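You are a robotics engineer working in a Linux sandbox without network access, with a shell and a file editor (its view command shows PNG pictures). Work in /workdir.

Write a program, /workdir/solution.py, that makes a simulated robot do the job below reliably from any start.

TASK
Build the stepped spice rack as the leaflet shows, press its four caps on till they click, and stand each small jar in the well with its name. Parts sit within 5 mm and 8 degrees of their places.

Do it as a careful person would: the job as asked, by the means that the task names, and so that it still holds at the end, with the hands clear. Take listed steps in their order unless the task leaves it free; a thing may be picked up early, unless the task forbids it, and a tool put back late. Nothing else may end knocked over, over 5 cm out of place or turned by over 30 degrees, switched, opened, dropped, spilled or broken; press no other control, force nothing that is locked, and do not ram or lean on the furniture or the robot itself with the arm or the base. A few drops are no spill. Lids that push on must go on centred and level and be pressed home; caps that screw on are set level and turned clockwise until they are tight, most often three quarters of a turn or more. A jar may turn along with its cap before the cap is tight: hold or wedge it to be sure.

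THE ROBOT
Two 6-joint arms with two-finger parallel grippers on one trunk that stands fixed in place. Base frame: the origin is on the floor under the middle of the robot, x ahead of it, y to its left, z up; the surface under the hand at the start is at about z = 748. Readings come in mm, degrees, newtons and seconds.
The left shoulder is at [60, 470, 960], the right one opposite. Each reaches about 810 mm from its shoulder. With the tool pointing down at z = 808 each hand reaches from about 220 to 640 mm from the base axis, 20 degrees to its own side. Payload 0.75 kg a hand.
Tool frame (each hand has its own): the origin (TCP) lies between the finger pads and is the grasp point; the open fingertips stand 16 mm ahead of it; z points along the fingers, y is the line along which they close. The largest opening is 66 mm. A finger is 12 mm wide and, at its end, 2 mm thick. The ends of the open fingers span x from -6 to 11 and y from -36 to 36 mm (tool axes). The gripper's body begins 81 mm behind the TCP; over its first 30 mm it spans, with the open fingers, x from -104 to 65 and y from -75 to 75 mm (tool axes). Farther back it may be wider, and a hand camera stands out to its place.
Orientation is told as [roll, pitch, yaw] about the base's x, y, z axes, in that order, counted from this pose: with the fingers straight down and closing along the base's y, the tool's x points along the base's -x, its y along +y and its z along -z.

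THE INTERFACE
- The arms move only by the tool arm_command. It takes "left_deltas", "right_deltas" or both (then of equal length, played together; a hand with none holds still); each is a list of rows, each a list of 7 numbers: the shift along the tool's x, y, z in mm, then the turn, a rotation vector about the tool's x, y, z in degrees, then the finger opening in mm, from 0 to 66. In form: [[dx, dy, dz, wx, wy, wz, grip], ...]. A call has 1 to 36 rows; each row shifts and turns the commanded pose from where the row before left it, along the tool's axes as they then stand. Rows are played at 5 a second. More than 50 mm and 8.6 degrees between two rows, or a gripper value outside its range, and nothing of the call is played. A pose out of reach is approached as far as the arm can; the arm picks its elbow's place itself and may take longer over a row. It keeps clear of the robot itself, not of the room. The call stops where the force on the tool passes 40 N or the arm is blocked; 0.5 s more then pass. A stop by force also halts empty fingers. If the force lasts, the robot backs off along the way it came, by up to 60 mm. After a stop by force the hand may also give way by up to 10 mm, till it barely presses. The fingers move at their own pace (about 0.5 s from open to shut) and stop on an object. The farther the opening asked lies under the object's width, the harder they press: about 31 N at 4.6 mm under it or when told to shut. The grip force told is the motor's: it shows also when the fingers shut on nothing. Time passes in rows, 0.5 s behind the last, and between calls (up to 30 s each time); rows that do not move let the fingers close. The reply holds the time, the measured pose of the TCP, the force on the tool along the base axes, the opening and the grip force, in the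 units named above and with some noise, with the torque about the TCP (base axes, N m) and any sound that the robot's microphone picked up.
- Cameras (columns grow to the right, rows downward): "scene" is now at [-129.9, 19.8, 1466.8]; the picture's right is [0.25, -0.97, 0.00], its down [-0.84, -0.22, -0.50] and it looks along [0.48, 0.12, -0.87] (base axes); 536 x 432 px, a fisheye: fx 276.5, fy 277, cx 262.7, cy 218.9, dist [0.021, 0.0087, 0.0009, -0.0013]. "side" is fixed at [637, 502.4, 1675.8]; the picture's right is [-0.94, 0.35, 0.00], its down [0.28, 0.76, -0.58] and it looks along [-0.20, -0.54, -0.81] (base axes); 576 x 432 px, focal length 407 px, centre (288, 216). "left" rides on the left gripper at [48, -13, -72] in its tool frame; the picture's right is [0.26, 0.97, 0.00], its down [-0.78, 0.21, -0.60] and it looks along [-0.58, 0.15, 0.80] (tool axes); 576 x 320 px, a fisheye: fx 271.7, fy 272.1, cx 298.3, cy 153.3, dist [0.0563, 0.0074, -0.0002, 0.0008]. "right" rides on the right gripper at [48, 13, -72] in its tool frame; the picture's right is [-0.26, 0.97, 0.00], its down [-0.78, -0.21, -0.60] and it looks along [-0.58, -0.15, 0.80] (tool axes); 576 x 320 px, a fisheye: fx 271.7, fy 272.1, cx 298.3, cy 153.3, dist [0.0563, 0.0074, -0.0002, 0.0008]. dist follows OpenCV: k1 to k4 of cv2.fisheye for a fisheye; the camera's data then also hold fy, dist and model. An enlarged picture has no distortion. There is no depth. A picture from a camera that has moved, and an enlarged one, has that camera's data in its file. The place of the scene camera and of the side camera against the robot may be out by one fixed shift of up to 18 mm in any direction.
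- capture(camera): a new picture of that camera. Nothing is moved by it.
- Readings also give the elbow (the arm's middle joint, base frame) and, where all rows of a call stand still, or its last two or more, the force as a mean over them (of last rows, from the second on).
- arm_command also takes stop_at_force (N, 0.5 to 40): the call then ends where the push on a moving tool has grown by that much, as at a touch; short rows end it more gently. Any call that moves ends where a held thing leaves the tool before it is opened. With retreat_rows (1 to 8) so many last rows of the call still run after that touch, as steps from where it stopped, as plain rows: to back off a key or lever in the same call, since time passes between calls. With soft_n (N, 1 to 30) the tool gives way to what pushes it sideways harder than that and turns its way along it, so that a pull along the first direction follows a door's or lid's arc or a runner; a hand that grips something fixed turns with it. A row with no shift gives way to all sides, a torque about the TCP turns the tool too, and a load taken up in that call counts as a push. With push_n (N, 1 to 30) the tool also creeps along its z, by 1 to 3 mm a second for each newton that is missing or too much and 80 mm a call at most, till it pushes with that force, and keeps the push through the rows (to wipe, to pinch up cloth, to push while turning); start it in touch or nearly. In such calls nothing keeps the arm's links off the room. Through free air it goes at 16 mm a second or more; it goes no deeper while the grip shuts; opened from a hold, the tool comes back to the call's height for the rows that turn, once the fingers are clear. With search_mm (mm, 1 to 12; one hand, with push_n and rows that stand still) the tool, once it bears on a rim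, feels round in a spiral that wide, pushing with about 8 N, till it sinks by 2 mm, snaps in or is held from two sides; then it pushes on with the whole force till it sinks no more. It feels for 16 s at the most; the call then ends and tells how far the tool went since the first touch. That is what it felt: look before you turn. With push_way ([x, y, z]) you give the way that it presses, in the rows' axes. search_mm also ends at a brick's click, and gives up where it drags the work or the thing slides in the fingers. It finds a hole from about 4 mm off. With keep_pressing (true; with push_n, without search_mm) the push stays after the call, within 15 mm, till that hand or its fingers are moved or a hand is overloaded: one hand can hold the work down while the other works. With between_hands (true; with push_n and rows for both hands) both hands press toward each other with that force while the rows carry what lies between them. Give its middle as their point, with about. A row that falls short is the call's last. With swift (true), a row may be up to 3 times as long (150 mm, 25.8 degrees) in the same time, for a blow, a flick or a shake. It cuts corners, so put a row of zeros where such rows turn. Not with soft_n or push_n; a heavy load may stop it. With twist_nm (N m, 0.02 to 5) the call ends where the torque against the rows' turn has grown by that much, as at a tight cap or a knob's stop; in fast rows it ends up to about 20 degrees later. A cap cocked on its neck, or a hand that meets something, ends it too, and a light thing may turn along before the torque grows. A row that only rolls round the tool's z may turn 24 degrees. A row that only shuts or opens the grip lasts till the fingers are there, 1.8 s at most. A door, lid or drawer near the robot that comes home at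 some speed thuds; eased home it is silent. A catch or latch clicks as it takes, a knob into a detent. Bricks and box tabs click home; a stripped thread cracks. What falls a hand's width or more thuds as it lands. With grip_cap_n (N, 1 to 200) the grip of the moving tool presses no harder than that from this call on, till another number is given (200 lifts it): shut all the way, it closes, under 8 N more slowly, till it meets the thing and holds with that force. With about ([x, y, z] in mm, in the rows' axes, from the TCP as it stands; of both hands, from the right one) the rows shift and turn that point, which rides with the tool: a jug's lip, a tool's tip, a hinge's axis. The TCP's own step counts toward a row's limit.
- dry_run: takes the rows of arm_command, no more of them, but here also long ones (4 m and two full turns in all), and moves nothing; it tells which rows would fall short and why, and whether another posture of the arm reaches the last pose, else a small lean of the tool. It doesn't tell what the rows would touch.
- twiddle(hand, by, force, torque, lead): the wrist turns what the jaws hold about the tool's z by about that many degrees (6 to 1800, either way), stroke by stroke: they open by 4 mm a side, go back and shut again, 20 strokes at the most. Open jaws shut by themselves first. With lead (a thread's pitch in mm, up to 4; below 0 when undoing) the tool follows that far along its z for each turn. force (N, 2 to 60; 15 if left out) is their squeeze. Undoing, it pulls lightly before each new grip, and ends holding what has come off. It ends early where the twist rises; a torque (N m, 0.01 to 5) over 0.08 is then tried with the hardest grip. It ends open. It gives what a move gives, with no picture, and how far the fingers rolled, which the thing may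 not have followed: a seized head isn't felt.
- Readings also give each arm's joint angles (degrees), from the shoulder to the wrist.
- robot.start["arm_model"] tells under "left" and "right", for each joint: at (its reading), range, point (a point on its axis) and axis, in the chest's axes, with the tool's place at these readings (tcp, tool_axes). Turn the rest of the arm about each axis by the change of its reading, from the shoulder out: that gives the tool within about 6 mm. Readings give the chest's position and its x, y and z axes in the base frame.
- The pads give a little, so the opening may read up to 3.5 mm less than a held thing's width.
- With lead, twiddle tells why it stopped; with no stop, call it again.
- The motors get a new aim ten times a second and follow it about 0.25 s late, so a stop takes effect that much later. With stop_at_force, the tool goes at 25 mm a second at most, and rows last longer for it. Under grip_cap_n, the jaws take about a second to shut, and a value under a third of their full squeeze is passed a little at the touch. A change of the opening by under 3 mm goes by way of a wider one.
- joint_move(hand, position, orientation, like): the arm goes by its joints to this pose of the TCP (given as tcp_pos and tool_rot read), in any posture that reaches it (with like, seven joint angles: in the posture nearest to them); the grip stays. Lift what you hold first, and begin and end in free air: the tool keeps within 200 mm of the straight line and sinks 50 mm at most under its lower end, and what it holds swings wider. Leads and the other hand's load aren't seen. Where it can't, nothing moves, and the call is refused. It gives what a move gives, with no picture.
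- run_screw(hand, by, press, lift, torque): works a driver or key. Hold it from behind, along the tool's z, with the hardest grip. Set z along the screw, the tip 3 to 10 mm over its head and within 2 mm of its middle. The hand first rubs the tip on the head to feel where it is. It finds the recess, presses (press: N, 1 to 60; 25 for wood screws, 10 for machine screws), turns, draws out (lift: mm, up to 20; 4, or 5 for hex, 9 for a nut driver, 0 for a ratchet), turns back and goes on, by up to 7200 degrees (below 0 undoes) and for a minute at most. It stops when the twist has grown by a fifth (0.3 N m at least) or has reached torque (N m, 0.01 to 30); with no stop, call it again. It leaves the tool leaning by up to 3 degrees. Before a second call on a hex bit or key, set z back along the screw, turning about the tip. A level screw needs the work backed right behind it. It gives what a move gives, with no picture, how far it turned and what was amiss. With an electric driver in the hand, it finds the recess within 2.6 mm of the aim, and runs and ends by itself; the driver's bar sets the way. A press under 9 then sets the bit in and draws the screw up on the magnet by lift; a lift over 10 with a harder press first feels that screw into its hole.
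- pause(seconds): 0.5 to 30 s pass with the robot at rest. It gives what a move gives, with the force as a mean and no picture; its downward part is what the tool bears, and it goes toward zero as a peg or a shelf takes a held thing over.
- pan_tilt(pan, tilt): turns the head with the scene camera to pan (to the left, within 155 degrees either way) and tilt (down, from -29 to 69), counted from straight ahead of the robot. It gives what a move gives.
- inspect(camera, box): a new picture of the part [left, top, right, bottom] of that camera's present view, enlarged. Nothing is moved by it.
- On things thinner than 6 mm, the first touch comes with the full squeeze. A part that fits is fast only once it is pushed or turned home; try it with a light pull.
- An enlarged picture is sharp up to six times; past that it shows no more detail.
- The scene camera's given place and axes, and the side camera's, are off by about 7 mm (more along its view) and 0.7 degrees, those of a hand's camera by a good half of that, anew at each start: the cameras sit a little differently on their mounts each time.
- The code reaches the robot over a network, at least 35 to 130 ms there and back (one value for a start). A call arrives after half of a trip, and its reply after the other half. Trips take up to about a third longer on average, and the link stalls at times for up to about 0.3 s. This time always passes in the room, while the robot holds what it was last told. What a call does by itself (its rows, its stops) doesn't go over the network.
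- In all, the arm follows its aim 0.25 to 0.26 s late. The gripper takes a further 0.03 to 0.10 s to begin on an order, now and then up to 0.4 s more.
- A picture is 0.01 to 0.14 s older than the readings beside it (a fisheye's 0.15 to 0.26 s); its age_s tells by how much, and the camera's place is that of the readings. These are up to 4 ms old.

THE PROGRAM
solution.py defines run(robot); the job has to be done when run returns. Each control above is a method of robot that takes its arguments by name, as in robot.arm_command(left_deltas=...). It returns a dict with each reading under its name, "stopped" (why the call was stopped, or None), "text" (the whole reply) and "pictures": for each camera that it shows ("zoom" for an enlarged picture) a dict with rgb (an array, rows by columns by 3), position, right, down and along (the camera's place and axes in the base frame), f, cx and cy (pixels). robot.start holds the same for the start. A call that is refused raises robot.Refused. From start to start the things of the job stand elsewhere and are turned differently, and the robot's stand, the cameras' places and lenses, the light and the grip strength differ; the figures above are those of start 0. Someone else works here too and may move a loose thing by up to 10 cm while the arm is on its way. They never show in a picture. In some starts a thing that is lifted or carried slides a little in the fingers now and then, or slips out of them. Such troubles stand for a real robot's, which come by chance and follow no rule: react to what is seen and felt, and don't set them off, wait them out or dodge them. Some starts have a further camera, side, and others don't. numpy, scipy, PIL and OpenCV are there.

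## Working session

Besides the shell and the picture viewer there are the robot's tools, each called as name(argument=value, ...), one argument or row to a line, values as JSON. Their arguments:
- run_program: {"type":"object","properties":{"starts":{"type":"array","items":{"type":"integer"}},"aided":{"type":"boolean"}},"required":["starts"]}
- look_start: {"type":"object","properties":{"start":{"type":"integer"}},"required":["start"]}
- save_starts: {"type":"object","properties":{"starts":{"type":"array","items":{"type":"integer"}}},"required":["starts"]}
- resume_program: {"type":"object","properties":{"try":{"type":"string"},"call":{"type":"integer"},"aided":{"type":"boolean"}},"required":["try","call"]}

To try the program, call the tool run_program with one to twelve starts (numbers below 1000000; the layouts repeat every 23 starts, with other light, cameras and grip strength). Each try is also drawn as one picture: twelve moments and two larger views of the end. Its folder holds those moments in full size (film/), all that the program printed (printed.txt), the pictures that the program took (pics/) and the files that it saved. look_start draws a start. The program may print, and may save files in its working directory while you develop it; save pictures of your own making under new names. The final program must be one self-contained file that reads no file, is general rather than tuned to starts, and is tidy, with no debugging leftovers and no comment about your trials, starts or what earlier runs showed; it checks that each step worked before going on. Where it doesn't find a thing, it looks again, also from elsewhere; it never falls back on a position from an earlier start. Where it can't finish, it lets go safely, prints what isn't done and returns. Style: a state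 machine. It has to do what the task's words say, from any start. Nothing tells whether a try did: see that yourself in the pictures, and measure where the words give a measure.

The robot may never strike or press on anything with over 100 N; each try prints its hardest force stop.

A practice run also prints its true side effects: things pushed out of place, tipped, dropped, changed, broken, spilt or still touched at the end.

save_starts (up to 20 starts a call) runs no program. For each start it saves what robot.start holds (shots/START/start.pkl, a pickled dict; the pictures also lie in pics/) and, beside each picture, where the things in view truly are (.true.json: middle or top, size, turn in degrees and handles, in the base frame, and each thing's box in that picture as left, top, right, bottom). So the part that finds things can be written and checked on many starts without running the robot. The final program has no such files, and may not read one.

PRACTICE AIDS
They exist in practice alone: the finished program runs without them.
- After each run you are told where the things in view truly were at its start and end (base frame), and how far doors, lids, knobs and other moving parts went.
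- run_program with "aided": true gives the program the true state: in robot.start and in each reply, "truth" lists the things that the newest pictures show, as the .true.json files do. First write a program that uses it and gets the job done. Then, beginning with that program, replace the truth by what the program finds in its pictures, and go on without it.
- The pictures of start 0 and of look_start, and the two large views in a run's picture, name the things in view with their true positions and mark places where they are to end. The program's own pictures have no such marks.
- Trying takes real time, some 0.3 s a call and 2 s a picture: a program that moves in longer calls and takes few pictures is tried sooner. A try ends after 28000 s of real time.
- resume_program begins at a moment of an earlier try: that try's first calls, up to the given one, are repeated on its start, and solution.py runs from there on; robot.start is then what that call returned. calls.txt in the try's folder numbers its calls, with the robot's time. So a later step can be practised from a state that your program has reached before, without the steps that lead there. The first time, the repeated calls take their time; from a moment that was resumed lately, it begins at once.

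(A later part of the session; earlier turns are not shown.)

```bash
cd /workdir/dev; cat parts/p57_finder.py
```

```text
# ----------------------------------------------------------------------------------------------
# Finding and naming the parts
# ----------------------------------------------------------------------------------------------

BENCH_LOW, BENCH_HIGH = np.array([200.0, -680.0]), np.array([850.0, 680.0])
TABLE_LOW, TABLE_HIGH = np.array([-200.0, -610.0]), np.array([380.0, 610.0])
PALETTE = {"salt": (203, 199, 209), "paprika": (134, 37, 31), "dill": (80, 113, 53),
           "turmeric": (196, 160, 31), "pepper": (39, 36, 36), "cinnamon": (91, 54, 35),
           "poppy": (65, 91, 129), "curry": (183, 100, 29), "sumac": (85, 42, 75),
           "rose": (205, 133, 152)}
WELLS = {"light shelf": ("salt", "paprika", "dill", "turmeric", "pepper"),
         "dark shelf": ("cinnamon", "poppy", "curry", "sumac", "rose")}
STOCK = {"plinth": ["plinth"], "leaflet": ["leaflet"], "shelf": list(WELLS), "rail": ["rail"],
         "side": ["side"] * 2, "jar": list(PALETTE), "cap": ["cap"] * 4}


def disc(radius, count=40):
    """Points spread evenly over a disc in the x-y plane."""
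    number = np.arange(count) + 0.5
    return radius * np.sqrt(number / count)[:, None] * np.c_[np.cos(2.4 * number),
                                                             np.sin(2.4 * number), 0.0 * number]


def colour_at(views, points, bodies):
    """The median colour of the points in the view that sees most of them, or None."""
    seen, view = max(((v.sees(points, bodies, -1.0), v) for v in views), key=lambda s: s[0].sum())
    if seen.sum() < 4:
        return None
    return np.median(view.sample(view.rgb, view.project(points[seen])), axis=0)


def colour_gap(colour, expected):
    """Squared difference of hue and, more leniently, of brightness; about 1 for a fair match."""
    gap = np.log((np.asarray(colour) + 12.0) / (np.asarray(expected) + 12.0))
    return ((gap - gap.mean()) ** 2).sum() / 0.15**2 + gap.mean() ** 2 / 0.45**2


def tipped(kind, turn):
    """The pose of a part that is turned over by a rotation vector and lies on the origin."""
    frame = pose(axes=rotation(turn)) @ pose(-SHAPES[kind].middle)
    return shifted(frame, -Part(kind, frame).lowest * UP)


def turned(rest, first, last, step):
    return [flat_pose(0, 0, BOARD_TOP, yaw) @ rest for yaw in np.arange(first, last, step)]


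def resting_poses(kind):
    """The ways in which a part commonly rests at x = y = 0 on the board."""
    upright = np.eye(4)
    if kind == "shelf":
        return [rest for roll in (-9, 0, 9)
                for rest in turned(pose((0, 0, -abs(roll) / 3), rotation((0, roll, 0))), 0, 180, 3)]
    if kind == "rail":
        return turned(upright, 0, 180, 2)
    if kind == "jar":
        return turned(upright, 0, 1, 1) + turned(tipped(kind, (0, 90, 0)), 0, 360, 7.5)
    if kind == "cap":
        return turned(upright, 0, 1, 1) + turned(tipped(kind, (0, 90, 0)), 0, 360, 30)
    if kind == "side":
        return turned(upright, 0, 360, 4)
    return turned(upright, -30, 30, 1.5)


def fallen_poses(kind):
    """The further ways in which it may rest after a fall: on a face, or a cap on its chamfer."""
    falls = {"side": (((90, 0, 0), 4), ((-90, 0, 0), 4)), "rail": (((0, 90, 0), 2),),
             "cap": (((0, 122, 0), 30),)}
    return [rest for turn, step in falls.get(kind, ())
            for rest in turned(tipped(kind, turn), 0, 360, step)]


def other_rests(part, upended=False):
    """The poses in which a cap or the rail would rest at the same spot; they look much alike."""
    if part.kind == "cap":
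        rests = resting_poses("cap") + fallen_poses("cap")
        rests += turned(tipped("cap", (0, 180, 0)), 0, 1, 1) * upended
    elif part.kind == "rail":
        yaw = yaw_of(part.frame[:, 1:]) - 90.0
        rests = [flat_pose(0, 0, BOARD_TOP, yaw) @ tipped("rail", (0, roll, 0))
                 for roll in (0, 90, -90)]
    else:
        rests = []
    return [shifted(rest, (*part.middle[:2], part.lowest - BOARD_TOP)) for rest in rests]


def level_under(board, point):
    """Height of the board or the table at a point."""
    inside = (np.abs(place(inverse(board.frame), point)[..., :2]) < BOARD_HALF).all(axis=-1)
    return np.where(inside, BOARD_TOP, TABLE_TOP)


def find_board(views):
    """Finds the board and the plinth, and sets the views' camera right by their known sizes."""
    plan, found = Plan(views, BENCH_LOW, BENCH_HIGH), []
    for kind, yaws in (("plinth", np.arange(-15, 16, 1.5)), ("board", np.arange(-8, 8.1, 0.5))):
        rises = [found[0].position[2]] if found else BOARD_TOP + np.arange(-18.0, 31.0, 6.0)
        rests = [flat_pose(0, 0, z, yaw) for z in rises for yaw in yaws]
        found.append(Part(kind, plan.search(SHAPES[kind], rests, (330, -220), (720, 220), 1,
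                                            pieces=80)[0]))
    for thing in found + views:
        thing.frame = shifted(thing.frame, (0, 0, BOARD_TOP - rises[0]))
    unknowns = [Unknown(views, spread(6.0, 0.6))]
    unknowns += [Unknown(part, spread((5, 5, 0), (0, 0, 0.7))) for part in found]
    fit = Fit(views, found, unknowns).run(4000)
    return found[1] if min(fit.support(part)[0] for part in found) > 0.4 else None


def label_vote(view, frame, others):
    """How surely a view shows the light label on the plinth's face toward -x, or else its lack."""
    middle, ends = (place(frame, [(-88.5, way * y, z) for y in ys for way in (1, -1)
                                  for z in (4, 7, 10, 13, 16)])
                    for ys in (range(2, 46, 4), range(60, 150, 10)))
    seen = [points[view.sees(points, others, 4.0)] for points in (middle, ends)]
    bottom, top = view.project(place(frame, [(-88, 0, 0), (-88, 0, PLINTH_HEIGHT)]))
    facing = place(inverse(frame), view.position)[0] < -150.0
    if not facing or min(map(len, seen)) < 15 or length(top - bottom) < 10.0:
        return 0.0
    label, plain = (view.sample(view.rgb, view.project(points))[:, 1] + 2.0 for points in seen)
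    contrast = math.log(np.percentile(label, 70) / np.median(plain))
    return (contrast - 0.42) * len(label) / len(middle)


# What the work so far tells a search: for each kind that was lost, how much poorer a likeness will
# do; and the parts that were thought to be somewhere and were not.
Hints = collections.namedtuple("Hints", "lenience mirages")


class Finder:
    """Looks for parts that are not yet known, in pictures taken from one place."""

    ENOUGH = {"plinth": 0.65, "leaflet": 0.45, "side": 0.62, "shelf": 0.7, "rail": 0.65,
              "jar": 0.55, "cap": 0.5}

    def __init__(self, views, known, hints, witnesses=(), low=BENCH_LOW, high=BENCH_HIGH):
        self.hints = hints
        self.views = list(views) + [view for view in witnesses if view not in views]
        self.known = list(known)
        self.board = next(part for part in known if part.kind == "board")
        self.low = np.maximum(low, self.board.position[:2] + TABLE_LOW)
        self.high = np.minimum(high, self.board.position[:2] + TABLE_HIGH)
        self.plan = Plan(views, self.low - 160.0, self.high + 160.0)
        for part in known:
            if part is not self.board:
                self.cover(part)

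    def cover(self, part):
        """Small and printed parts are blanked out, lest their edges be taken for another part."""
        self.plan.cover(part, wholly=part.kind in ("leaflet", "shelf", "jar", "cap"))

    def seeing(self, part):
        corners = place(part.frame, np.vstack(part.shape.corners()))
        return [view for view in self.views if view.inside(view.project(corners), -20.0).any()
                and length(part.middle - view.position) < 2.0 * view.focal[0]]

    def settle(self, part):
        """Fits a part's pose to the pictures; tells how well its outline is borne out."""
        views = self.seeing(part)
        if not views:
            return 0.0
        along_ray = np.r_[10.0 * unit(part.middle - self.plan.eye), 0.0, 0.0, 0.0]
        if part.fallen:
            scatter = np.c_[spread(3.0, (5.0, 5.0, 1.5)), 1.5 * along_ray]
        elif part.kind == "shelf":
            scatter = np.c_[own_spread(part.frame, 3.0, (1.5, 5.0, 1.0)), along_ray]
        elif part.kind == "rail":
            scatter = own_spread(part.frame, (2.5, 10.0, 0.5), (0.0, 0.0, 1.2))
        elif part.kind == "side":
            scatter = own_spread(part.frame, (2.5, 3.5, 0.5), (2.0, 0.0, 1.2))
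        else:
            scatter = part.doubt((2.5, 2.5, 0.5), (0.0, 0.0, 6.0 if part.round else 1.2))[1]
        fit = Fit(views, [part], [Unknown(part, scatter, part.middle)], self.known)
        share, count = fit.run(0 if part.round else 300, 1 + 2 * part.fallen).support()
        if part.kind == "shelf" and share > 0.5:
            self.bring_to_rest(part)
            fit = Fit(views, [part], [Unknown(part, scatter[:, :6] / 2, part.middle)], self.known)
            share, count = fit.run(0).support()
        return share * count / (count + 3.0)

    def bring_to_rest(self, part):
        """Slides a part along the line of sight until it touches the board or the table."""
        ray = (part.middle - self.plan.eye) / (self.plan.eye[2] - part.middle[2])
        for _ in range(3):
            points = place(part.frame, box_points(*part.shape.bounds(), 7.0))
            gap = np.percentile(points[:, 2] - level_under(self.board, points), 1.0)
            part.frame = shifted(part.frame, 0.8 * gap * ray)

    def colour(self, part, points, hidden_by_itself=True):
        bodies = self.known + [part] * hidden_by_itself
        return colour_at(self.views, place(part.frame, points), bodies)

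    def facing(self, part, radius, heights):
        """Points on the wall of a round part that face the camera."""
        eye = place(inverse(part.frame), self.plan.eye)
        angles = math.atan2(eye[1], eye[0]) + np.linspace(-0.6, 0.6, 5)
        return np.array([(radius * math.cos(a), radius * math.sin(a), z)
                         for a in angles for z in heights])

    def misfits(self, part):
        """For each name that the part might have, how badly its colours fit; 1 is fair."""
        if part.kind == "cap":
            colour = self.colour(part, self.facing(part, CAP_RADIUS, (4, 7, 10, 13)))
            return {} if colour is None else {"cap": colour_gap(np.maximum(colour, 28), (28,) * 3)}
        if part.kind == "jar":
            gain, glare = (0.36, 6.0) if part.upright else (0.45, 20.0)
            seen = [(self.colour(part, self.facing(part, 19.0, range(8, 45, 8))), gain, glare)]
            if part.upright:
                seen.append((self.colour(part, disc(15.0) + (0, 0, JAR_HEIGHT)), 1.0, 0.0))
            seen = [entry for entry in seen if entry[0] is not None]
            return {name: np.mean([colour_gap(colour, gain * np.array(tint) + glare)
                                   for colour, gain, glare in seen])
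                    for name, tint in PALETTE.items() if seen}
        if part.kind == "shelf":
            return self.read_wells(part)
        return {part.kind: 0.0}

    def read_wells(self, shelf):
        """Tells the shelves apart by their labels, and turns the first name to the left."""
        colours = [self.colour(shelf, disc(12.0) + (0, well * WELL_PITCH, SHELF_THICKNESS))
                   for well in range(2, -3, -1)]
        seen = [well for well, colour in enumerate(colours) if colour is not None]
        if len(seen) < 3:
            return {}
        found = np.array([colours[well] for well in seen])
        found = (found - found.mean(axis=1, keepdims=True) * 0.6)
        options = []
        for (name, wells), way in itertools.product(WELLS.items(), (1, -1)):
            printed = np.array([PALETTE[spice] for spice in wells[::way]], float)[seen]
            printed = (printed - printed.mean(axis=1, keepdims=True) * 0.6)
            likeness = unit((found - found.mean(axis=0)).ravel()) @ unit(
                (printed - printed.mean(axis=0)).ravel())
            options.append((likeness, name, way))
        likeness, name, way = max(options)
        if way < 0:
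            shelf.frame = shelf.frame @ flat_pose(0, 0, 0, 180)
        return {name: (1.0 - likeness) / 0.15}

    def candidates(self, kind, count):
        """Parts of a kind wherever the edges suggest one, on the board or on the table."""
        low = self.low + (kind == "leaflet") * np.array([2 * BOARD_HALF[0], 0.0])
        pitch, pieces = (3.0, 24) if kind in ("jar", "cap") else (4.0, 50)
        groups = resting_poses(kind), fallen_poses(kind) * (kind in self.hints.lenience)
        frames = [frame for rests in groups if rests for frame in
                  self.plan.search(SHAPES[kind], rests, low, self.high, count, pitch, pieces)]
        return [part for frame in frames for part in self.levels(kind, frame)]

    def levels(self, kind, frame):
        """The parts, on the board or on the table, that look like one at this pose."""
        found = Part(kind, frame)
        if kind == "cap" and not found.upright:
            yield from self.levels(kind, other_rests(found)[0])
        ray = (frame[:3, 3] - self.plan.eye) / (self.plan.eye[2] - frame[2, 3])
        for level in (BOARD_TOP, TABLE_TOP):
            rise = level - (found.lowest if kind != "shelf" else frame[2, 3])
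            part = Part(kind, shifted(frame, -rise * ray))
            ground = level_under(self.board, part.middle + disc(5.0 if part.round else 8.0, 8))
            if level == ground.max() or (level in ground and not part.round):
                yield part

    def merit(self, part, names):
        share = self.settle(part) - 0.6 * max(0.7 - self.plan.open_share(part), 0.0)
        solid = [other for other in self.known if not (part.fallen and other.round)]
        if share < 0.35 or any(part.overlaps(other) for other in solid):
            return 0.0
        part.misfits = self.misfits(part)
        misfit = min([value for name, value in part.misfits.items() if name in names], default=50)
        part.why = share, misfit  # DEV
        unlikely = (part.kind != "jar" and not part.upright) + 0.7 * sum(
            other.kind == part.kind and length(other.middle - part.middle) < 12.0
            for other in self.hints.mirages)
        return share - 0.05 * max(misfit - 1.5, 0.0) - 0.1 * unlikely

    def choose(self, candidates, names, stricter=0.0):
        """Takes the best candidates that agree with each other, up to one for each name."""
        found, rated = [], [(self.merit(part, names), part) for part in candidates]
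        while rated and len(found) < len(names):
            merit, part = max(rated, key=lambda entry: entry[0])
            part.merit = merit  # DEV
            if merit < self.ENOUGH[part.kind] + stricter - self.hints.lenience.get(part.kind, 0.0):
                break
            found.append(part)
            self.known.append(part)
            self.cover(part)
            rated = [(self.merit(other, names) if length(other.middle - part.middle) < 130.0
                      else merit, other) for merit, other in rated
                     if merit > 0.0 and other is not part]
        self.rest = sorted(rated, key=lambda e: -e[0])[:2]  # DEV
        if found:
            costs = [[part.misfits.get(name, 50.0) for name in names] for part in found]
            for row, column in zip(*linear_sum_assignment(np.sqrt(costs))):
                found[row].name = names[column]
        return found

    def find(self, kind, names):
        """The parts of a kind; if caps are lacking, likely spots are tried in every rest."""
        candidates = self.candidates(kind, 12 + 5 * len(names))
        found = self.choose(candidates, names)
        if kind == "cap" and len(found) < len(names):
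            likely = sorted((part for part in candidates if part not in found),
                            key=lambda part: -self.merit(part, names))[:4]
            twins = [Part(kind, frame) for part in likely for frame in other_rests(part)]
            found += self.choose(twins, names[len(found):], 0.1)
        return found
```

```bash
cd /workdir/dev; cat parts/p75_world.py
```

```text
# ----------------------------------------------------------------------------------------------
# What is known of the bench, kept up to date by looking
# ----------------------------------------------------------------------------------------------

class Head:
    """The scene camera, which stays turned to the bench."""

    def __init__(self, robot):
        self.robot = robot
        robot.call("pan_tilt", pan=0.0, tilt=48.0)
        self.wide = View(robot.call("capture", camera="scene")["pictures"]["scene"])
        self.correction = np.eye(4)

    def enlarged(self, centre, half):
        """An enlarged picture of a square that lies within the camera's view."""
        size = np.array([self.wide.width, self.wide.height])
        half = int(np.clip(half, size[0] / 12.0, size[1] / 2.0))
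        centre = np.clip(np.round(centre).astype(int), half, size - half)
        box = [*(centre - half).tolist(), *(centre + half).tolist()]
        view = View(self.robot.call("inspect", camera="scene", box=box)["pictures"]["zoom"])
        view.frame = self.correction @ view.told
        return view

    def zoom(self, part, margin=0.0):
        """An enlarged picture of a part and this much around it."""
        radius = 0.62 * length(np.subtract(*part.shape.bounds())) + margin
        half = radius * self.wide.focal[0] / length(part.middle - self.wide.position)
        return self.enlarged(self.wide.project(part.middle), half)

    def tiles(self, columns=5, rows=2):
        """Enlarged pictures that together cover the bench."""
        pixels = self.wide.project(box_points((*BENCH_LOW + 30.0, TABLE_TOP),
                                              (*BENCH_HIGH - 20.0, TABLE_TOP + 80.0), 150.0))
        low, high = pixels.min(axis=0), pixels.max(axis=0)
        half = 0.55 * max((high - low) / (columns, rows))
        return [self.enlarged((u, v), half)
                for v in np.linspace(low[1] + half, high[1] - half, rows)
                for u in np.linspace(low[0] + half, high[0] - half, columns)]

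    def correct(self, view):
        self.correction = view.frame @ inverse(view.told)
        self.wide.frame = self.correction @ self.wide.told


class World:
    """The arms, the cameras and the parts whose places are known."""

    PICTURE_DELAY = 0.5

    def __init__(self, robot):
        self.robot = Listener(robot)
        self.arms = [Arm(self.robot, hand) for hand in HANDS]
        self.head = None
        self.parts, self.hints = [], Hints({}, [])
        stand = Shape().box((-300, -650, 0), (185, 650, 835))
        for arm in self.arms:
            stand.drum(*arm.linkage.shoulder[:2], 110.0, 835, 1020)
        self.stand = Part("robot", np.eye(4), shape=stand)

    def one(self, kind):
        return next(part for part in self.parts if part.kind == kind)

    def partner(self, arm):
        return next(other for other in self.arms if other is not arm)

    def rack(self):
        """The plinth, then all that is mounted on it."""
        return sorted((part for part in self.parts if part.mounted),
                      key=lambda part: part.kind != "plinth")

    def loose(self):
        held = [arm.held for arm in self.arms]
        return [part for part in self.parts if part.loose and part not in held]

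    def neighbours(self, part, point):
        return [other for other in self.loose() if other is not part
                and other.shape.distance(place(inverse(other.frame), [point]))[0] < 70.0]

    def obstacles(self, *left_out):
        return [part for part in self.parts if part not in left_out] + [self.stand]

    def missing(self, kind):
        """The names of the parts of a kind whose places are not known."""
        names = list(STOCK[kind])
        for part in self.parts:
            if part.kind == kind:
                names.remove(part.name)
        return names

    # Pictures

    def screened(self, views):
        screens = [screen for arm in self.arms for screen in arm.screens()]
        for view in views:
            view.screens = screens
        return views

    def hand_view(self, arm):
        """A picture of the hand camera at its calibrated pose."""
        time.sleep(self.PICTURE_DELAY)
        calibration = arm.calibration
        reply = self.robot.call("capture", camera=arm.hand)
        view = View(reply["pictures"][arm.hand])
        arm.q = arm.linkage.solve(view.told @ inverse(calibration.mount))
        view.frame = calibration.camera(arm.tool)
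        unsure = math.sqrt(calibration.covariance.diagonal()[calibration.MOUNT][:3].max())
        view.screens = [(Body(gripper_shape(arm.width, HAND_BOXES[:1]), arm.tool), 0.4 + unsure)]
        if self.partner(arm).held:
            view.screens += self.partner(arm).screens()
        if arm.held:
            arm.held.frame = arm.load
        return view

    def look(self, arm, doubts=(), head=None, rivals=()):
        """Measures the hand camera's pose together with those of some parts.

        Each doubt is a group of parts, the spread of its pose and the centre of its turns; head is
        a part that the head camera is to show too; rivals are other poses that the first doubted
        part may be in. Returns the fit, or None if the pictures do not bear the scene out.
        """
        view = self.hand_view(arm)
        zooms = self.screened([self.head.zoom(head)]) if head else []
        prior = arm.calibration.doubt(arm.q)
        unsure = np.trace(prior[:3, :3]) > 25.0
        riding = [view, view.screens[0][0]] + ([arm.held] if arm.held else [])
        near = [part for part in self.parts if part.kind != "leaflet"
                and (length(part.middle - view.position) < 520.0 or part.kind == "board")]
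        near += [part for group, *_ in doubts for part in group if part not in near]
        before = {thing: thing.frame for thing in riding + zooms + near}

        def fitted(frames):
            restore(frames)
            unknowns = [Unknown(*doubt) for doubt in doubts]
            unknowns.append(Unknown(riding, np.linalg.cholesky(prior)))
            unknowns += [Unknown(zoom, spread(0.5)) for zoom in zooms]
            return Fit([view] + zooms, near, unknowns).run(*((4000, 8) if unsure else (800, 1)))

        fit = fitted(before)
        if rivals:
            unknown, part = fit.unknowns[0], doubts[0][0][0]
            if not part.round or fit.merit(unknown) < 1.1:
                frame = fit.better_pose(unknown, rivals)
                fit = fit if frame is None else fitted({**before, part: frame})
        fit.doubted = [unknown.members for unknown in fit.unknowns[:len(doubts)]
                       if not fit.bears_out(unknown)]
        share, count = fit.support()
        self.shown(fit)  # DEV
        if share < (0.65 if unsure else 0.5) or count < (12 if doubts else 25):
            restore(before)
            return None
        for unknown in fit.unknowns:
            if unknown.members in fit.doubted:
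                fit.drop(unknown)
        covariance = fit.unknowns[len(doubts)].covariance
        arm.calibration.learn(arm.q, view.frame, np.linalg.inv(covariance) - np.linalg.inv(prior))
        if arm.held and [arm.held] not in fit.doubted:
            arm.grasp = inverse(arm.held.frame) @ arm.tool
        return fit

    def follow_rack(self, views):
        """Finds the rack anew in pictures of the head camera; tells whether it had been moved."""
        rack, was = self.rack(), self.one("plinth").frame
        others = [part for part in self.parts if not part.mounted]
        rests = [flat_pose(0, 0, BOARD_TOP, yaw_of(was) + turn) for turn in range(-40, 41, 2)]
        plan = Plan(views, was[:2, 3] - 380.0, was[:2, 3] + 380.0)
        found = []
        for frame in [was, *plan.search(SHAPES["plinth"], rests, was[:2, 3] - 120.0,
                                        was[:2, 3] + 120.0, 4, pieces=80)]:
            restore({part: frame @ part.seated for part in rack})
            fit = Fit(views, rack, [Unknown(rack, spread((2.5, 2.5, 0), (0, 0, 0.8)))], others)
            found.append((fit.run(400).support()[0] + 0.08 * (frame is was), rack[0].frame))
        share, frame = max(found, key=lambda entry: entry[0])
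        log("  rack", [(round(s, 2), twist_between(was, f)[[0, 1, 5]].round(1).tolist()) for s, f in found[:3]])
        frame = frame if share > 0.45 else was
        restore({part: frame @ part.seated for part in rack})
        return np.abs(twist_between(was, frame) * (1, 1, 1, 3, 3, 3)).max() > 3.5

    def refresh(self, views, parts):
        """Corrects parts by calibrated views; forgets and returns those that have gone."""
        gone = []
        for part in parts:
            unknown = Unknown(*part.doubt((2.5, 2.5, 0.0), (0.0, 0.0, 1.5)))
            fit = Fit(views, [part], [unknown], self.parts).run(200)
            log("     near %s %.2f of %d" % (part.name, fit.support()[0], len(fit.matched)), unknown.twist[[0, 1, 5]])
            if not fit.bears_out(unknown):
                fit.drop(unknown)
                if len(fit.matched) > 20 and fit.support()[0] < 0.25:
                    gone.append(part)
        self.parts = [part for part in self.parts if part not in gone]
        return gone

    def confirms(self, part):
        """Whether the head camera shows a part clearly where it is thought to be."""
        unknown = Unknown(*part.doubt((1.2, 1.2, 0.5), 0.3))
        fit = Fit(self.screened([self.head.zoom(part)]), [part], [unknown], self.parts).run(200)
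        log("     confirm %s %.2f of %d w%.2f" % (part.name, fit.support()[0], len(fit.matched), fit.weakest(unknown)), unknown.twist[:3])
        confirmed = fit.support()[0] > 0.6 and length(unknown.twist[:3]) < 4.0
        fit.drop(unknown)
        return confirmed

    def shown(self, fit):  # DEV
        pass  # DEV

    # Moving about

    def clearance(self, arm, terrain, path, margin, opening):
        """The least height of the hand and its load over the things near a path of postures."""
        tools = np.array([arm.calibration.tool(q) for q in path])
        gaps = [terrain.finger_gap(tools, opening, margin),
                terrain.arm_gap(arm, path, tools, margin)]
        if arm.held:
            points = place(inverse(arm.grasp), body_points(arm.held.shape, 14.0))
            gaps.append(terrain.gap(tools, points, margin))
        return np.min(gaps)

    def transit(self, arm, goal, opening=None):
        """Takes one hand to a posture, with the other out of its way."""
        self.park(arm)
        self.move(arm, goal, opening)

    def move(self, arm, goal, opening=None):
        """Goes up as far as needed, across with a new opening, and down."""
        other = self.partner(arm)
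        terrain = Terrain(self.obstacles(arm.held) + (other.limbs(other.q) if other.held else []),
                          floor=BOARD_TOP + JAR_HEIGHT - 10.0)
        rises = (15.0, 35.0, 55.0, 80.0, 115.0, 155.0, 200.0, 260.0)
        ups, downs = (list(itertools.takewhile(
            lambda q: np.isfinite(q).all(),
            [end] + [arm.lifted(arm.calibration.tool(end), rise) for rise in rises]))
            for end in (arm.q, goal))
        best = (0.0, None, None)
        heights = sorted(itertools.product(range(len(ups)), range(len(downs))), key=sum)
        for laps, (up, down) in itertools.product((None, 0, 1), heights):
            across = arm.crossing(ups[up], downs[down], laps)
            room = 0.0 if across is None else self.clearance(arm, terrain, across, 22.0,
                                                             max(arm.width, opening or 0.0))
            if room > best[0]:
                best = room, ups[1:up + 1], [*across[1:], *downs[:down][::-1]]
            if room > 18.0:
                break
        room, climb, descent = best
        if room < 18 or laps is not None: log("   transit room %.0f" % room, laps)  # DEV
        if descent is None:
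            raise Bumped("no free way")
        if opening is not None and abs(opening - arm.opening) > 0.5:
            if climb:
                arm.travel(climb)
            climb, arm.opening = [], opening
        arm.travel(climb + descent)
        if length((arm.linkage.forward(goal) - arm.reading)[:3, 3]) > 6.0:
            log("   DRIFT", (arm.linkage.forward(goal) - arm.reading)[:3, 3])
            arm.swing(goal)

    def park(self, *busy):
        for arm in self.arms:
            if arm not in busy and not arm.parked:
                self.move(arm, arm.parking)

    def touch(self, points, part):
        """The easiest way to set shut fingertips on one of these points of a part, or None."""
        frames = [pose(point) for point in points]
        planner = Planner(self.arms, Part("cap", frames[0]), self.obstacles(part), TOUCHES)
        return planner.easiest(frames)

    def meeting(self, giver):
        """The posture in which one hand best holds its part upright, and the other's hold on it."""
        taker, part, others = self.partner(giver), giver.held, self.obstacles(giver.held)
        frames = np.array([flat_pose(*spot) for spot in itertools.product(
            range(280, 500, 50), range(-200, 201, 50), (910, 960, 1010), range(0, 360, 15))])
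        tools, terrain = frames @ giver.grasp, Terrain(others)
        q, away = (giver.calibration.rough_joints(tools @ pose(-way * UP)) for way in (0, RETREAT))
        costs = strain(q) + 0.5 * strain(away)
        frames, tools, q, costs = (array[costs < 2.0] for array in (frames, tools, q, costs))
        costs += 9.0 * (terrain.arm_gap(giver, q, tools, 22.0) < 35.0)
        costs += 9.0 * (terrain.gap(frames, body_points(part.shape, 14.0), 22.0) < 35.0)
        hovers = pose(70.0 * UP) @ frames[:, None] @ np.array([g.tool for g in GRASPS[part.kind]])
        costs += (strain(taker.calibration.rough_joints(hovers))
                  + [g.cost for g in GRASPS[part.kind]]).min(axis=1)
        best = np.inf, None, None
        for index in np.argsort(costs)[:60:3]:
            planner = Planner([taker], part, others + giver.limbs(q[index]), GRASPS[part.kind])
            hold = planner.easiest([frames[index]])
            if hold and costs[index] + hold.cost < best[0]:
                tool = inverse(frames[index]) @ hold.start @ hold.grasp.tool
                hold.grasp = Grasp(tool, hold.grasp.width, hold.grasp.cost)
                best = costs[index] + hold.cost, q[index], hold
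        log("MEETING", *best[:2], best[2] and (best[2].start[:3, 3], yaw_of(best[2].start), best[2].grasp.tool[:3, 3].round()))
        return best[1:]

    def visit(self, arm, spot, number, facing):
        """Takes the hand camera to one of its viewpoints, if it can to one along a direction."""
        options = self.viewpoints(arm, spot, 190.0) or self.viewpoints(arm, spot)
        sights = [arm.calibration.camera(arm.calibration.tool(q))[:3, 2] for q in options]
        square = np.abs(np.reshape(sights, (-1, 3)) @ facing)
        options = [q for q, share in zip(options, square) if share >= 0.75 * square.max()]
        if options:
            self.transit(arm, options[round(0.382 * number * len(options)) % len(options)],
                         FULL_OPENING)
        return bool(options)

    def viewpoints(self, arm, spot, distance=260.0):
        """Easy postures, clear of everything, from which the hand camera looks at a spot."""
        mount = arm.calibration.mount
        tools = np.array([pose(spot, axes) @ pose(-mount[:3, 3] - distance * mount[:3, 2])
                          for axes in (tool_axes(heading, tilt) for heading in range(-180, 180, 30)
                                       for tilt in (-30, -10, 10, 30))])
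        q = arm.calibration.rough_joints(tools)
        easy = strain(q) < 1.5
        q, tools, terrain = q[easy], tools[easy], Terrain(self.obstacles(arm.held))
        if not len(q):
            return []
        room = np.minimum(terrain.finger_gap(tools, FULL_OPENING, 40.0),
                          terrain.arm_gap(arm, q, tools, 40.0))
        return list(q[(room > 30.0) & (tools[:, 2, 3] > BOARD_TOP + 130.0)])

    # Finding things

    def survey(self):
        """Parks the arms and finds the board and all that the head camera can see on it."""
        for arm in self.arms:
            arm.swing(arm.parking)
        self.head = Head(self.robot)
        views = self.screened(self.head.tiles())
        board = find_board(views)
        if board is None:
            return None
        self.head.correct(views[0])
        self.parts = [board]
        self.discover(views)
        return views

    def discover(self, views, witnesses=(), low=BENCH_LOW, high=BENCH_HIGH):
        """Searches pictures from one place for the parts that are missing."""
        kinds = [kind for kind in STOCK if self.missing(kind)]
        if kinds:
            finder = Finder(views, self.parts, self.hints, witnesses, low, high)
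            for kind in kinds:
                self.parts += finder.find(kind, self.missing(kind))

    def review(self, views, witnesses=()):
        """Tests the loose parts against pictures, and forgets those that are not borne out."""
        loose = self.loose()
        self.parts = [part for part in self.parts if part not in loose]
        finder = Finder(views, self.parts, self.hints, witnesses)
        for kind in HOVER:
            candidates = [twin for part in loose if part.kind == kind
                          for twin in finder.levels(kind, part.frame)]
            self.parts += finder.choose(candidates, self.missing(kind))

    def sift(self, views, witnesses):
        """Searches the ground under each hand view for the parts that are missing."""
        for view in views:
            ahead = view.frame[:3, 2]
            centre = view.position + ahead * (BOARD_TOP - view.position[2]) / ahead[2]
            self.discover([view], witnesses, centre[:2] - 200.0, centre[:2] + 200.0)

    def find_front(self, views):
        """Turns the plinth's frame so that its FRONT label faces -x; tells if that is sure."""
        plinth = self.one("plinth")
        turned = plinth.frame @ flat_pose(0, 0, 0, 180)
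        others = [part for part in self.parts if part.loose]
        vote = sum(label_vote(view, plinth.frame, others) - label_vote(view, turned, others)
                   for view in views)
        log("front %.2f" % vote)
        if vote < 0.0:
            plinth.frame = turned
        if abs(vote) > 0.08:
            plinth.seated = np.eye(4)
        return plinth.mounted

    def tour(self, arm, spots):
        """Looks at each spot from the posture that teaches most about the arm; returns the fits."""
        fits = []
        for spot in spots:
            options = self.viewpoints(arm, spot)
            if options:
                self.transit(arm, max(options, key=lambda q: np.linalg.slogdet(
                    arm.calibration.doubt(q))[1] - 0.006 * np.abs(q - arm.q).max()), FULL_OPENING)
                fits.append(self.look(arm))
        return [fit for fit in fits if fit]

    def calibrate(self, arm, spots):
        """Calibrates an arm by a tour, or by another if that fits poorly; returns the views."""
        tours = []
        for first in (0, 3, 1):
            arm.calibration = Calibration(arm.linkage, arm.calibration.mount)
            fits = self.tour(arm, np.roll(spots, -first, axis=0))
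            share = np.median([fit.support()[0] for fit in fits] + [0.0] * (len(spots) - len(fits)))
            log("calibrated", arm.hand, "%.2f" % share)
            tours.append((share, arm.calibration, [fit.views[0] for fit in fits]))
            if share > 0.66:
                break
        _, arm.calibration, views = max(tours, key=lambda tour: tour[0])
        return views


def restore(frames):
    for thing, frame in frames.items():
        thing.frame = frame
```

```bash
cd /workdir/dev; sed -n 1,380p parts/p90_machine.py
```

```text
# ----------------------------------------------------------------------------------------------
# The state machine
# ----------------------------------------------------------------------------------------------

class Builder:
    """Each state does one piece of the work, checks it, and returns the state that follows."""

    LOOKOUTS = ((30, 60), (-60, 130), (-90, 20), (-70, 290), (80, 300), (-60, 450), (100, 450),
                (170, 300))
    SITES = ((0, 0), (25, 0), (41, 0), (30, 10), (30, -10), (15, 18), (15, -18))
    NEAREST, BESIDE, STROKE = 10.0, 280.0, 100.0
    TAPS = (0.0, 0.8, -0.8, 1.6, -1.6, 0.4, -0.4, 2.4, -2.4)
    PRESSING = (8.0, 14.0, 20.0, 26.0)

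    def __init__(self, robot):
        self.world = World(robot)
        self.seats = leaflet_seats()
        self.sites = self.home = self.seat = self.part = self.transfer = self.socket = None
        self.tries = collections.Counter()
        self.pressed, self.origin = set(), []

    def run(self, state):
        while state:
            self.checkpoint(state)  # DEV
            try:
                state = state()
            except Exception as trouble:
                log("  BUMPED", trouble if isinstance(trouble, Bumped) else __import__("traceback").format_exc())
                print("Backing off:", trouble)
                state = self.recover

    def checkpoint(self, state):  # DEV
        pass  # DEV

    def again(self, what, limit):
        """Counts a try at something for the present seat; false once there have been too many."""
        self.tries[self.seat, what] += 1
        return self.tries[self.seat, what] <= limit

    @property
    def arm(self):
        return self.transfer.arm

    @property
    def berth(self):
        """The room that the hand leaves to loose parts; it shrinks where no route was found."""
        return BERTH * max(1.0 - self.tries[self.seat, "crowded"] / 2.0, 0.0)

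    def lookouts(self, arm):
        spots = [(x, y * arm.side, 0) for x, y in self.LOOKOUTS]
        return place(self.world.one("board").frame, spots)

    # Finding things

    def survey(self):
        """Finds the parts with the head camera, and calibrates both arms against them."""
        world = self.world
        if not self.again("survey", 3):
            return self.finish
        tiles = world.survey()
        if tiles is None or world.missing("plinth"):
            return self.survey
        views = [view for arm in world.arms for view in world.calibrate(arm, self.lookouts(arm))]
        world.review(tiles, views)
        if any(world.missing(kind) for kind in STOCK):
            world.sift(views, tiles + views)
        if not (world.find_front(tiles) or world.find_front(views)):
            return self.survey
        log("missing", {k: world.missing(k) for k in STOCK if world.missing(k)})
        return self.choose

    def search(self):
        """Finds the rack and the missing parts with the head camera, then from over the bench."""
        world = self.world
        if not self.again("search", 10):
            return self.finish
        before = self.tries[self.seat, "search"] - 1
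        world.hints.lenience.clear()
        world.hints.lenience.update({thing.kind: 0.04 * min(before, 5)
                                     for thing in (self.seat, self.part) if thing})
        spots = [self.part.position] if self.part and before > 1 else []
        witnesses = [fit.views[0] for arm in world.arms for fit in world.tour(arm, spots)]
        world.park()
        tiles = world.screened(world.head.tiles())
        world.follow_rack(tiles)
        world.discover(tiles, witnesses)
        for arm in world.arms:
            for spot in self.lookouts(arm):
                if not self.seat or self.candidates():
                    return self.choose
                views = [fit.views[0] for fit in world.tour(arm, [spot])]
                world.sift(views, views + tiles)
        return self.choose

    def candidates(self):
        """The loose parts for the present seat; one that is already at the seat goes first."""
        parts = [part for part in self.world.loose() if part.name == self.seat.name]
        return [part for part in parts if length(part.position - self.goal[:3, 3]) < 30.0] or parts

    @property
    def goal(self):
        return self.world.one("plinth").frame @ self.seat.frame

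    # Setting the plinth within reach

    def site_options(self):
        """Ways to slide the rack, with their price: nearer, and once shelved, over to one arm."""
        plinth, board = self.world.one("plinth").frame, self.world.one("board").frame
        for pull, turn in self.SITES:
            site = shifted(plinth @ flat_pose(0, 0, 0, turn), (-pull, 0.0, 0.0))
            yield {"shelf": site}, 6.0 * (pull > 0) + pull / 20.0 + abs(turn) / 4.0
        local = inverse(board) @ plinth
        site = board @ flat_pose(self.NEAREST, local[1, 3], 0, 180 * round(yaw_of(local) / 180))
        aside = math.copysign(self.BESIDE, site[1, 3]) - site[1, 3]
        yield {"shelf": site, "cap": shifted(site, aside * board[:3, 1])}, 45.0

    def best_sites(self):
        """Where the rack is to stand from which kind of part on, for its seats to be in reach."""
        world, best = self.world, (np.inf, {})
        board, footing = Terrain([world.one("board")]), body_points(SHAPES["plinth"])
        fixed = world.obstacles(*world.rack(), *world.loose())
        for sites, cost in self.site_options():
            if cost and board.gap(np.array([*sites.values()]), footing, 4.0).min() < -5.0:
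                continue
            site = sites["shelf"]
            for count, seat in enumerate(self.seats, 1):
                site = sites.get(seat.kind, site)
                if seat.part is None and cost < best[0]:
                    *built, part = (Part(one.kind, site @ one.frame) for one in self.seats[:count])
                    planner = Planner(world.arms, part, [*fixed, Part("plinth", site), *built])
                    transfer = planner.easiest([part.frame])
                    cost += transfer.cost if transfer else 60.0
            log("site", twist_between(world.one("plinth").frame, site)[[0, 1, 5]].round(), round(cost))
            best = min(best, (cost, sites), key=lambda option: option[0])
        return best[1]

    def clear_track(self, stages):
        """The state that takes a loose part out of the plinth's way, if one lies there."""
        ground = Terrain([Part("plinth", stage) for stage in stages], floor=0.0)
        room = [surroundings(SHAPES["plinth"], stage, 40.0) for stage in stages]
        for part in self.world.loose():
            if ground.level(place(part.frame, body_points(part.shape)), 10.0).any():
                return self.move_aside(part, room)
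        return None

    def handles(self):
        """By which of its parts which arm slides the rack: by both sides, or by the top shelf."""
        world = self.world
        if self.seat.kind == "shelf":
            return zip(sorted(world.rack()[1:], key=lambda side: -side.position[1]), world.arms)
        shelves = [seat.part for seat in self.seats if seat.kind == "shelf"]
        return [(shelves[-1], max(world.arms, key=lambda arm: arm.side * self.sites["cap"][1, 3]))]

    def draw(self):
        """Slides the rack to the site where it is to take the next parts."""
        world, plinth, kind = self.world, self.world.one("plinth"), self.seat.kind
        way = twist_between(plinth.frame, self.sites[kind])
        near_enough = length(way * (1, 1, 0, 0, 0, 2)) < (5.0 if kind == "shelf" else 9.0)
        if near_enough or not self.again("draw", 12):
            del self.sites[kind]
            return self.choose
        stages = [nudged(plinth.frame, share * way) for share in (0.5, 1.0)]
        if clearing := self.clear_track(stages):
            return clearing
        passed = [Part(part.kind, plinth.frame @ inverse(stage) @ part.frame)
                  for part in world.loose() for stage in stages]
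        holds = {}
        for part, arm in self.handles():
            planner = Planner([arm], part, world.obstacles(part) + passed, berth=BERTH)
            holds[part] = planner.easiest([part.frame])
        if not all(holds.values()):
            del self.sites[kind]
            return self.choose
        log("DRAW", way, [(hold.cost, hold.grasp.tool[:3, 3].round()) for hold in holds.values()])
        arms = [hold.arm for hold in holds.values()]
        world.park(*arms)
        for part, hold in holds.items():
            arm, tool = hold.arm, part.frame @ hold.grasp.tool
            opening, rise = self.clearances(part, tool, hold.grasp.width)
            world.move(arm, arm.lifted(tool, rise), opening)
            fit = world.look(arm, [rack_doubt(world.rack())])
            if not fit or fit.doubted:
                return self.recover
            arm.column(part.frame @ hold.grasp.tool, rise, 0.0)
        self.pull(self.sites[kind], arms)
        log("  left to go", twist_between(plinth.frame, self.sites[kind]))
        return self.draw

    def pull(self, site, arms):
        """The hands shut on the rack, slide it to a site and let go."""
        plinth = self.world.one("plinth")
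        way, rows = twist_between(plinth.frame, site), {}
        openings = [arm.opening for arm in arms]
        for arm in arms:
            tools = [nudged(arm.tool, step, plinth.position)
                     for step in np.linspace(0.0, way, 6 + round(length(way[:3]) / 4.0))]
            arm.grip(0.0)
            push = 3.0 * unit((tools[-1] - tools[0])[:3, 3]) - 1.5 * UP
            rows[arm] = arm.rows(arm.aims(arm.path(tools), push))
        send(rows)
        for arm, opening in zip(arms, openings):
            arm.grip(opening)
        self.leave_rack(site, arms)

    def leave_rack(self, site, arms):
        """Takes the hands from the rack that they have slid to a site, and finds it anew."""
        world = self.world
        restore({part: site @ part.seated for part in world.rack()})
        for arm in arms:
            arm.column(arm.tool, 0.0, 35.0)
        world.park()
        world.follow_rack(world.screened([world.head.zoom(world.one("plinth"), 60.0)]))

    def put_back(self):
        """Pushes the finished rack back with open fingers: first lengthwise, then across."""
        world, plinth = self.world, self.world.one("plinth")
        way = place(inverse(plinth.frame), self.home)
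        axis = int(abs(way[1]) >= 15.0)
        if abs(way[axis]) < 15.0 or not self.again("put back", 7):
            return self.finish
        ahead, stroke = np.sign(way[axis]) * np.eye(3)[axis], min(abs(way[axis]), self.STROKE)
        spot = pose(10.0 * UP - (plinth.shape.bounds()[1][axis] + 10.0) * ahead,
                    about_z(yaw_of(ahead[:, None])))
        target = Part("side", plinth.frame @ spot)
        hold = Planner(world.arms, target, world.obstacles(), SHOVES).easiest([target.frame])
        if not hold:
            return self.finish
        log("PUT BACK", stroke * ahead, hold.arm.hand, hold.cost)
        arm, touch = hold.arm, spot @ hold.grasp.tool
        world.transit(arm, arm.lifted(plinth.frame @ touch, 35.0), FULL_OPENING)
        fit = world.look(arm, [rack_doubt(world.rack())])
        if not fit or fit.doubted:
            return self.recover
        arm.column(plinth.frame @ touch, 35.0, 0.0)
        steps = np.linspace(0.0, stroke + 10.0, 6 + round(stroke / 4.0))
        tools = [plinth.frame @ pose(step * ahead) @ touch for step in steps]
        arm.slide(tools, np.outer(np.minimum(steps / 3.0, 5.0), plinth.frame[:3, :3] @ ahead))
        arm.slide(tools[:-7:-1])
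        self.leave_rack(plinth.frame @ pose(stroke * ahead), [arm])
        log("  left to go", plinth.position - self.home, yaw_of(plinth.frame))
        return self.put_back

    # Bringing a part

    def choose(self):
        """Takes the next step of the leaflet and plans how a part gets there."""
        world = self.world
        self.seat = next((seat for seat in self.seats if seat.part is None), None)
        if self.seat and self.seat.kind == "shelf" and self.sites is None:
            self.sites = self.best_sites()
            if len(self.sites) > 1:
                self.home = world.one("plinth").position - (25.0, 0.0, 0.0)
        if self.seat and self.sites and self.seat.kind in self.sites:
            return self.draw
        if self.unclicked() and self.tries["press"] < 30:
            return self.press
        if self.seat is None:
            return self.inspect
        if not self.candidates():
            return self.search
        routes = [(route, part) for part in self.candidates() if (route := self.route(part))]
        if not routes:
            return self.make_way
        route, self.part = min(routes, key=lambda entry: entry[0][0].cost)
        self.transfer = route[0]
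        log("STEP", self.seat.words, "cost %.1f" % route[0].cost, [(t.arm.hand, *np.round(t.end[:2, 3]).tolist()) for t in route], "grasp", np.round(self.transfer.grasp.tool[:3, 3]), "tilt %.0f" % (180 - lean_of(route[-1].end @ route[-1].grasp.tool)))
        return self.fetch

    def route(self, part):
        """The transfers that take a part to the present seat, if possible in a fresh hold."""
        fresh = [grasp for grasp in grasps_of(part) if self.tries[self.seat, grasp] < 3]
        arms, others = self.world.arms, self.world.obstacles(part)
        route = Planner(arms, part, others, fresh, self.berth).route(self.goal)
        if not route and fresh != grasps_of(part):
            route = Planner(arms, part, others, berth=self.berth).route(self.goal)
        return route

    def make_way(self):
        """Moves a neighbour that leaves the hand no room at a part or at its seat."""
        world, wanted = self.world, self.candidates()[0]
        ends = [wanted.frame, self.goal]
        reserved = [surroundings(wanted.shape, end, 90.0) for end in ends]

        def gap(part):
            return min(wanted.shape.distance(place(inverse(end), [part.middle]))[0] for end in ends)

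        nearest = sorted((part for part in world.loose() if part is not wanted), key=gap)[:5]
        for count, part in enumerate(nearest, 1):
            others = world.obstacles(wanted, *nearest[:count])
            if Planner(world.arms, wanted, others, berth=self.berth).route(self.goal):
                return self.move_aside(part, reserved)
        return self.give_up_on(wanted)

    def move_aside(self, part, reserved):
        planner = Planner(self.world.arms, part, self.world.obstacles(part), berth=self.berth)
        route = planner.route(None, reserved)
        if not route:
            return self.give_up_on(part)
        self.part, self.transfer = part, route[0]
        log("ASIDE", part.name, np.round(part.position), [(t.arm.hand, *np.round(t.end[:2, 3]).tolist()) for t in route])
        return self.fetch

    def give_up_on(self, part):
        """No route was found: plans with less room to spare, and after that looks again."""
        self.part = part
        return self.choose if self.again("crowded", 2) else self.lose

    def clearances(self, part, tool, width):
        """The opening with which to come at a part, and the rise over it and its neighbours."""
        opening = Terrain(self.world.obstacles(part)).opening(tool, width)
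        rises = np.arange(25.0, 120.0, 5.0)
        tools = np.array([shifted(tool, rise * UP) for rise in rises])
        gaps = Terrain([part, *self.world.loose()]).finger_gap(tools, opening, 14.0)
        return opening, rises[np.argmax(gaps > 10.0)]

    def fetch(self):
        """Goes to the part, makes sure that it is still there, and takes it."""
        world, arm, part, grasp = self.world, self.arm, self.part, self.transfer.grasp
        if not self.again("fetch", 16):
            return self.finish
        part.frame = self.transfer.start
        on_bench = part.fallen or part.position[2] < BOARD_TOP + 3.0
        self.origin = [part.frame] * bool(on_bench and not part.round)
        tool = part.frame @ grasp.tool
        opening, rise = self.clearances(part, tool, grasp.width)
        world.transit(arm, arm.lifted(tool, rise), opening)
        rivals = part.lookalikes() + other_rests(part, self.tries[self.seat, "fetch"] > 2)
        fit = world.look(arm, [part.resting_doubt()], None if part.round else part, rivals)
        if not fit or fit.doubted:
            return self.lose
        if world.refresh(fit.views[:1], world.neighbours(part, tool[:3, 3])):
            return self.search
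        change = twist_between(self.transfer.start, part.frame)
        if length(change[:3]) > 6.0 or length(change[3:]) > 15.0:
            return self.choose
        if not self.take(arm, grasp, rise):
            return self.lose
        arm.column(arm.tool, 0.0, 30.0)
        return self.hand_over if part.fallen else self.carry

    def take(self, arm, grasp, rise):
        """Goes down to the part, lines the fingers up by sight and shuts them; true if they hold."""
        part, opening = self.part, arm.opening
        tool = part.frame @ grasp.tool
        arm.column(tool, rise, 0.0)
        fit = self.world.look(arm, [part.doubt((1.0, 1.0, 0.3), (0.0, 0.0, 0.7))])
        if fit and not fit.doubted:
            tool = part.frame @ grasp.tool
            log("  before closing", twist_between(np.eye(4), inverse(tool) @ arm.tool))
            if length(twist_between(tool, arm.tool)[:3]) > 2.0:
                arm.slide([tool] * 2)
            offset = twist_between(np.eye(4), inverse(tool) @ arm.tool)
            arm.grip(0.0)
            log("  width", arm.width)
            if -5.0 < arm.width - grasp.width < 2.5:
                arm.held = part
                arm.grasp = grasp.tool @ nudged(np.eye(4), offset * (1, 0, 1, 0, 1, 0))
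                return True
            arm.grip(opening)
        arm.column(tool, 0.0, rise)
        return False

    def hand_over(self):
        """Holds a fallen part upright in the air, for the other hand to take it and set it down."""
        world, giver, part = self.world, self.arm, self.part
        self.tries[self.seat, self.transfer.grasp] += 3
        posture, hold = world.meeting(giver)
        if not hold:
            return self.put_down
        world.transit(giver, posture)
        self.weigh_up()
        taker, tool = hold.arm, part.frame @ hold.grasp.tool
        opening, rise = self.clearances(part, tool, hold.grasp.width)
        world.move(taker, taker.lifted(tool, rise), opening)
        fit = world.look(taker, [part.doubt(2.5, 1.5)], part, part.lookalikes())
        if not fit or fit.doubted or not self.take(taker, hold.grasp, rise):
            return self.recover
        giver.held, self.transfer, self.origin = None, hold, []
        giver.grip(giver.width + 16.0)
        giver.slide([giver.tool @ pose(-RETREAT * (step / 9) ** 2 * UP) for step in range(1, 10)])
```

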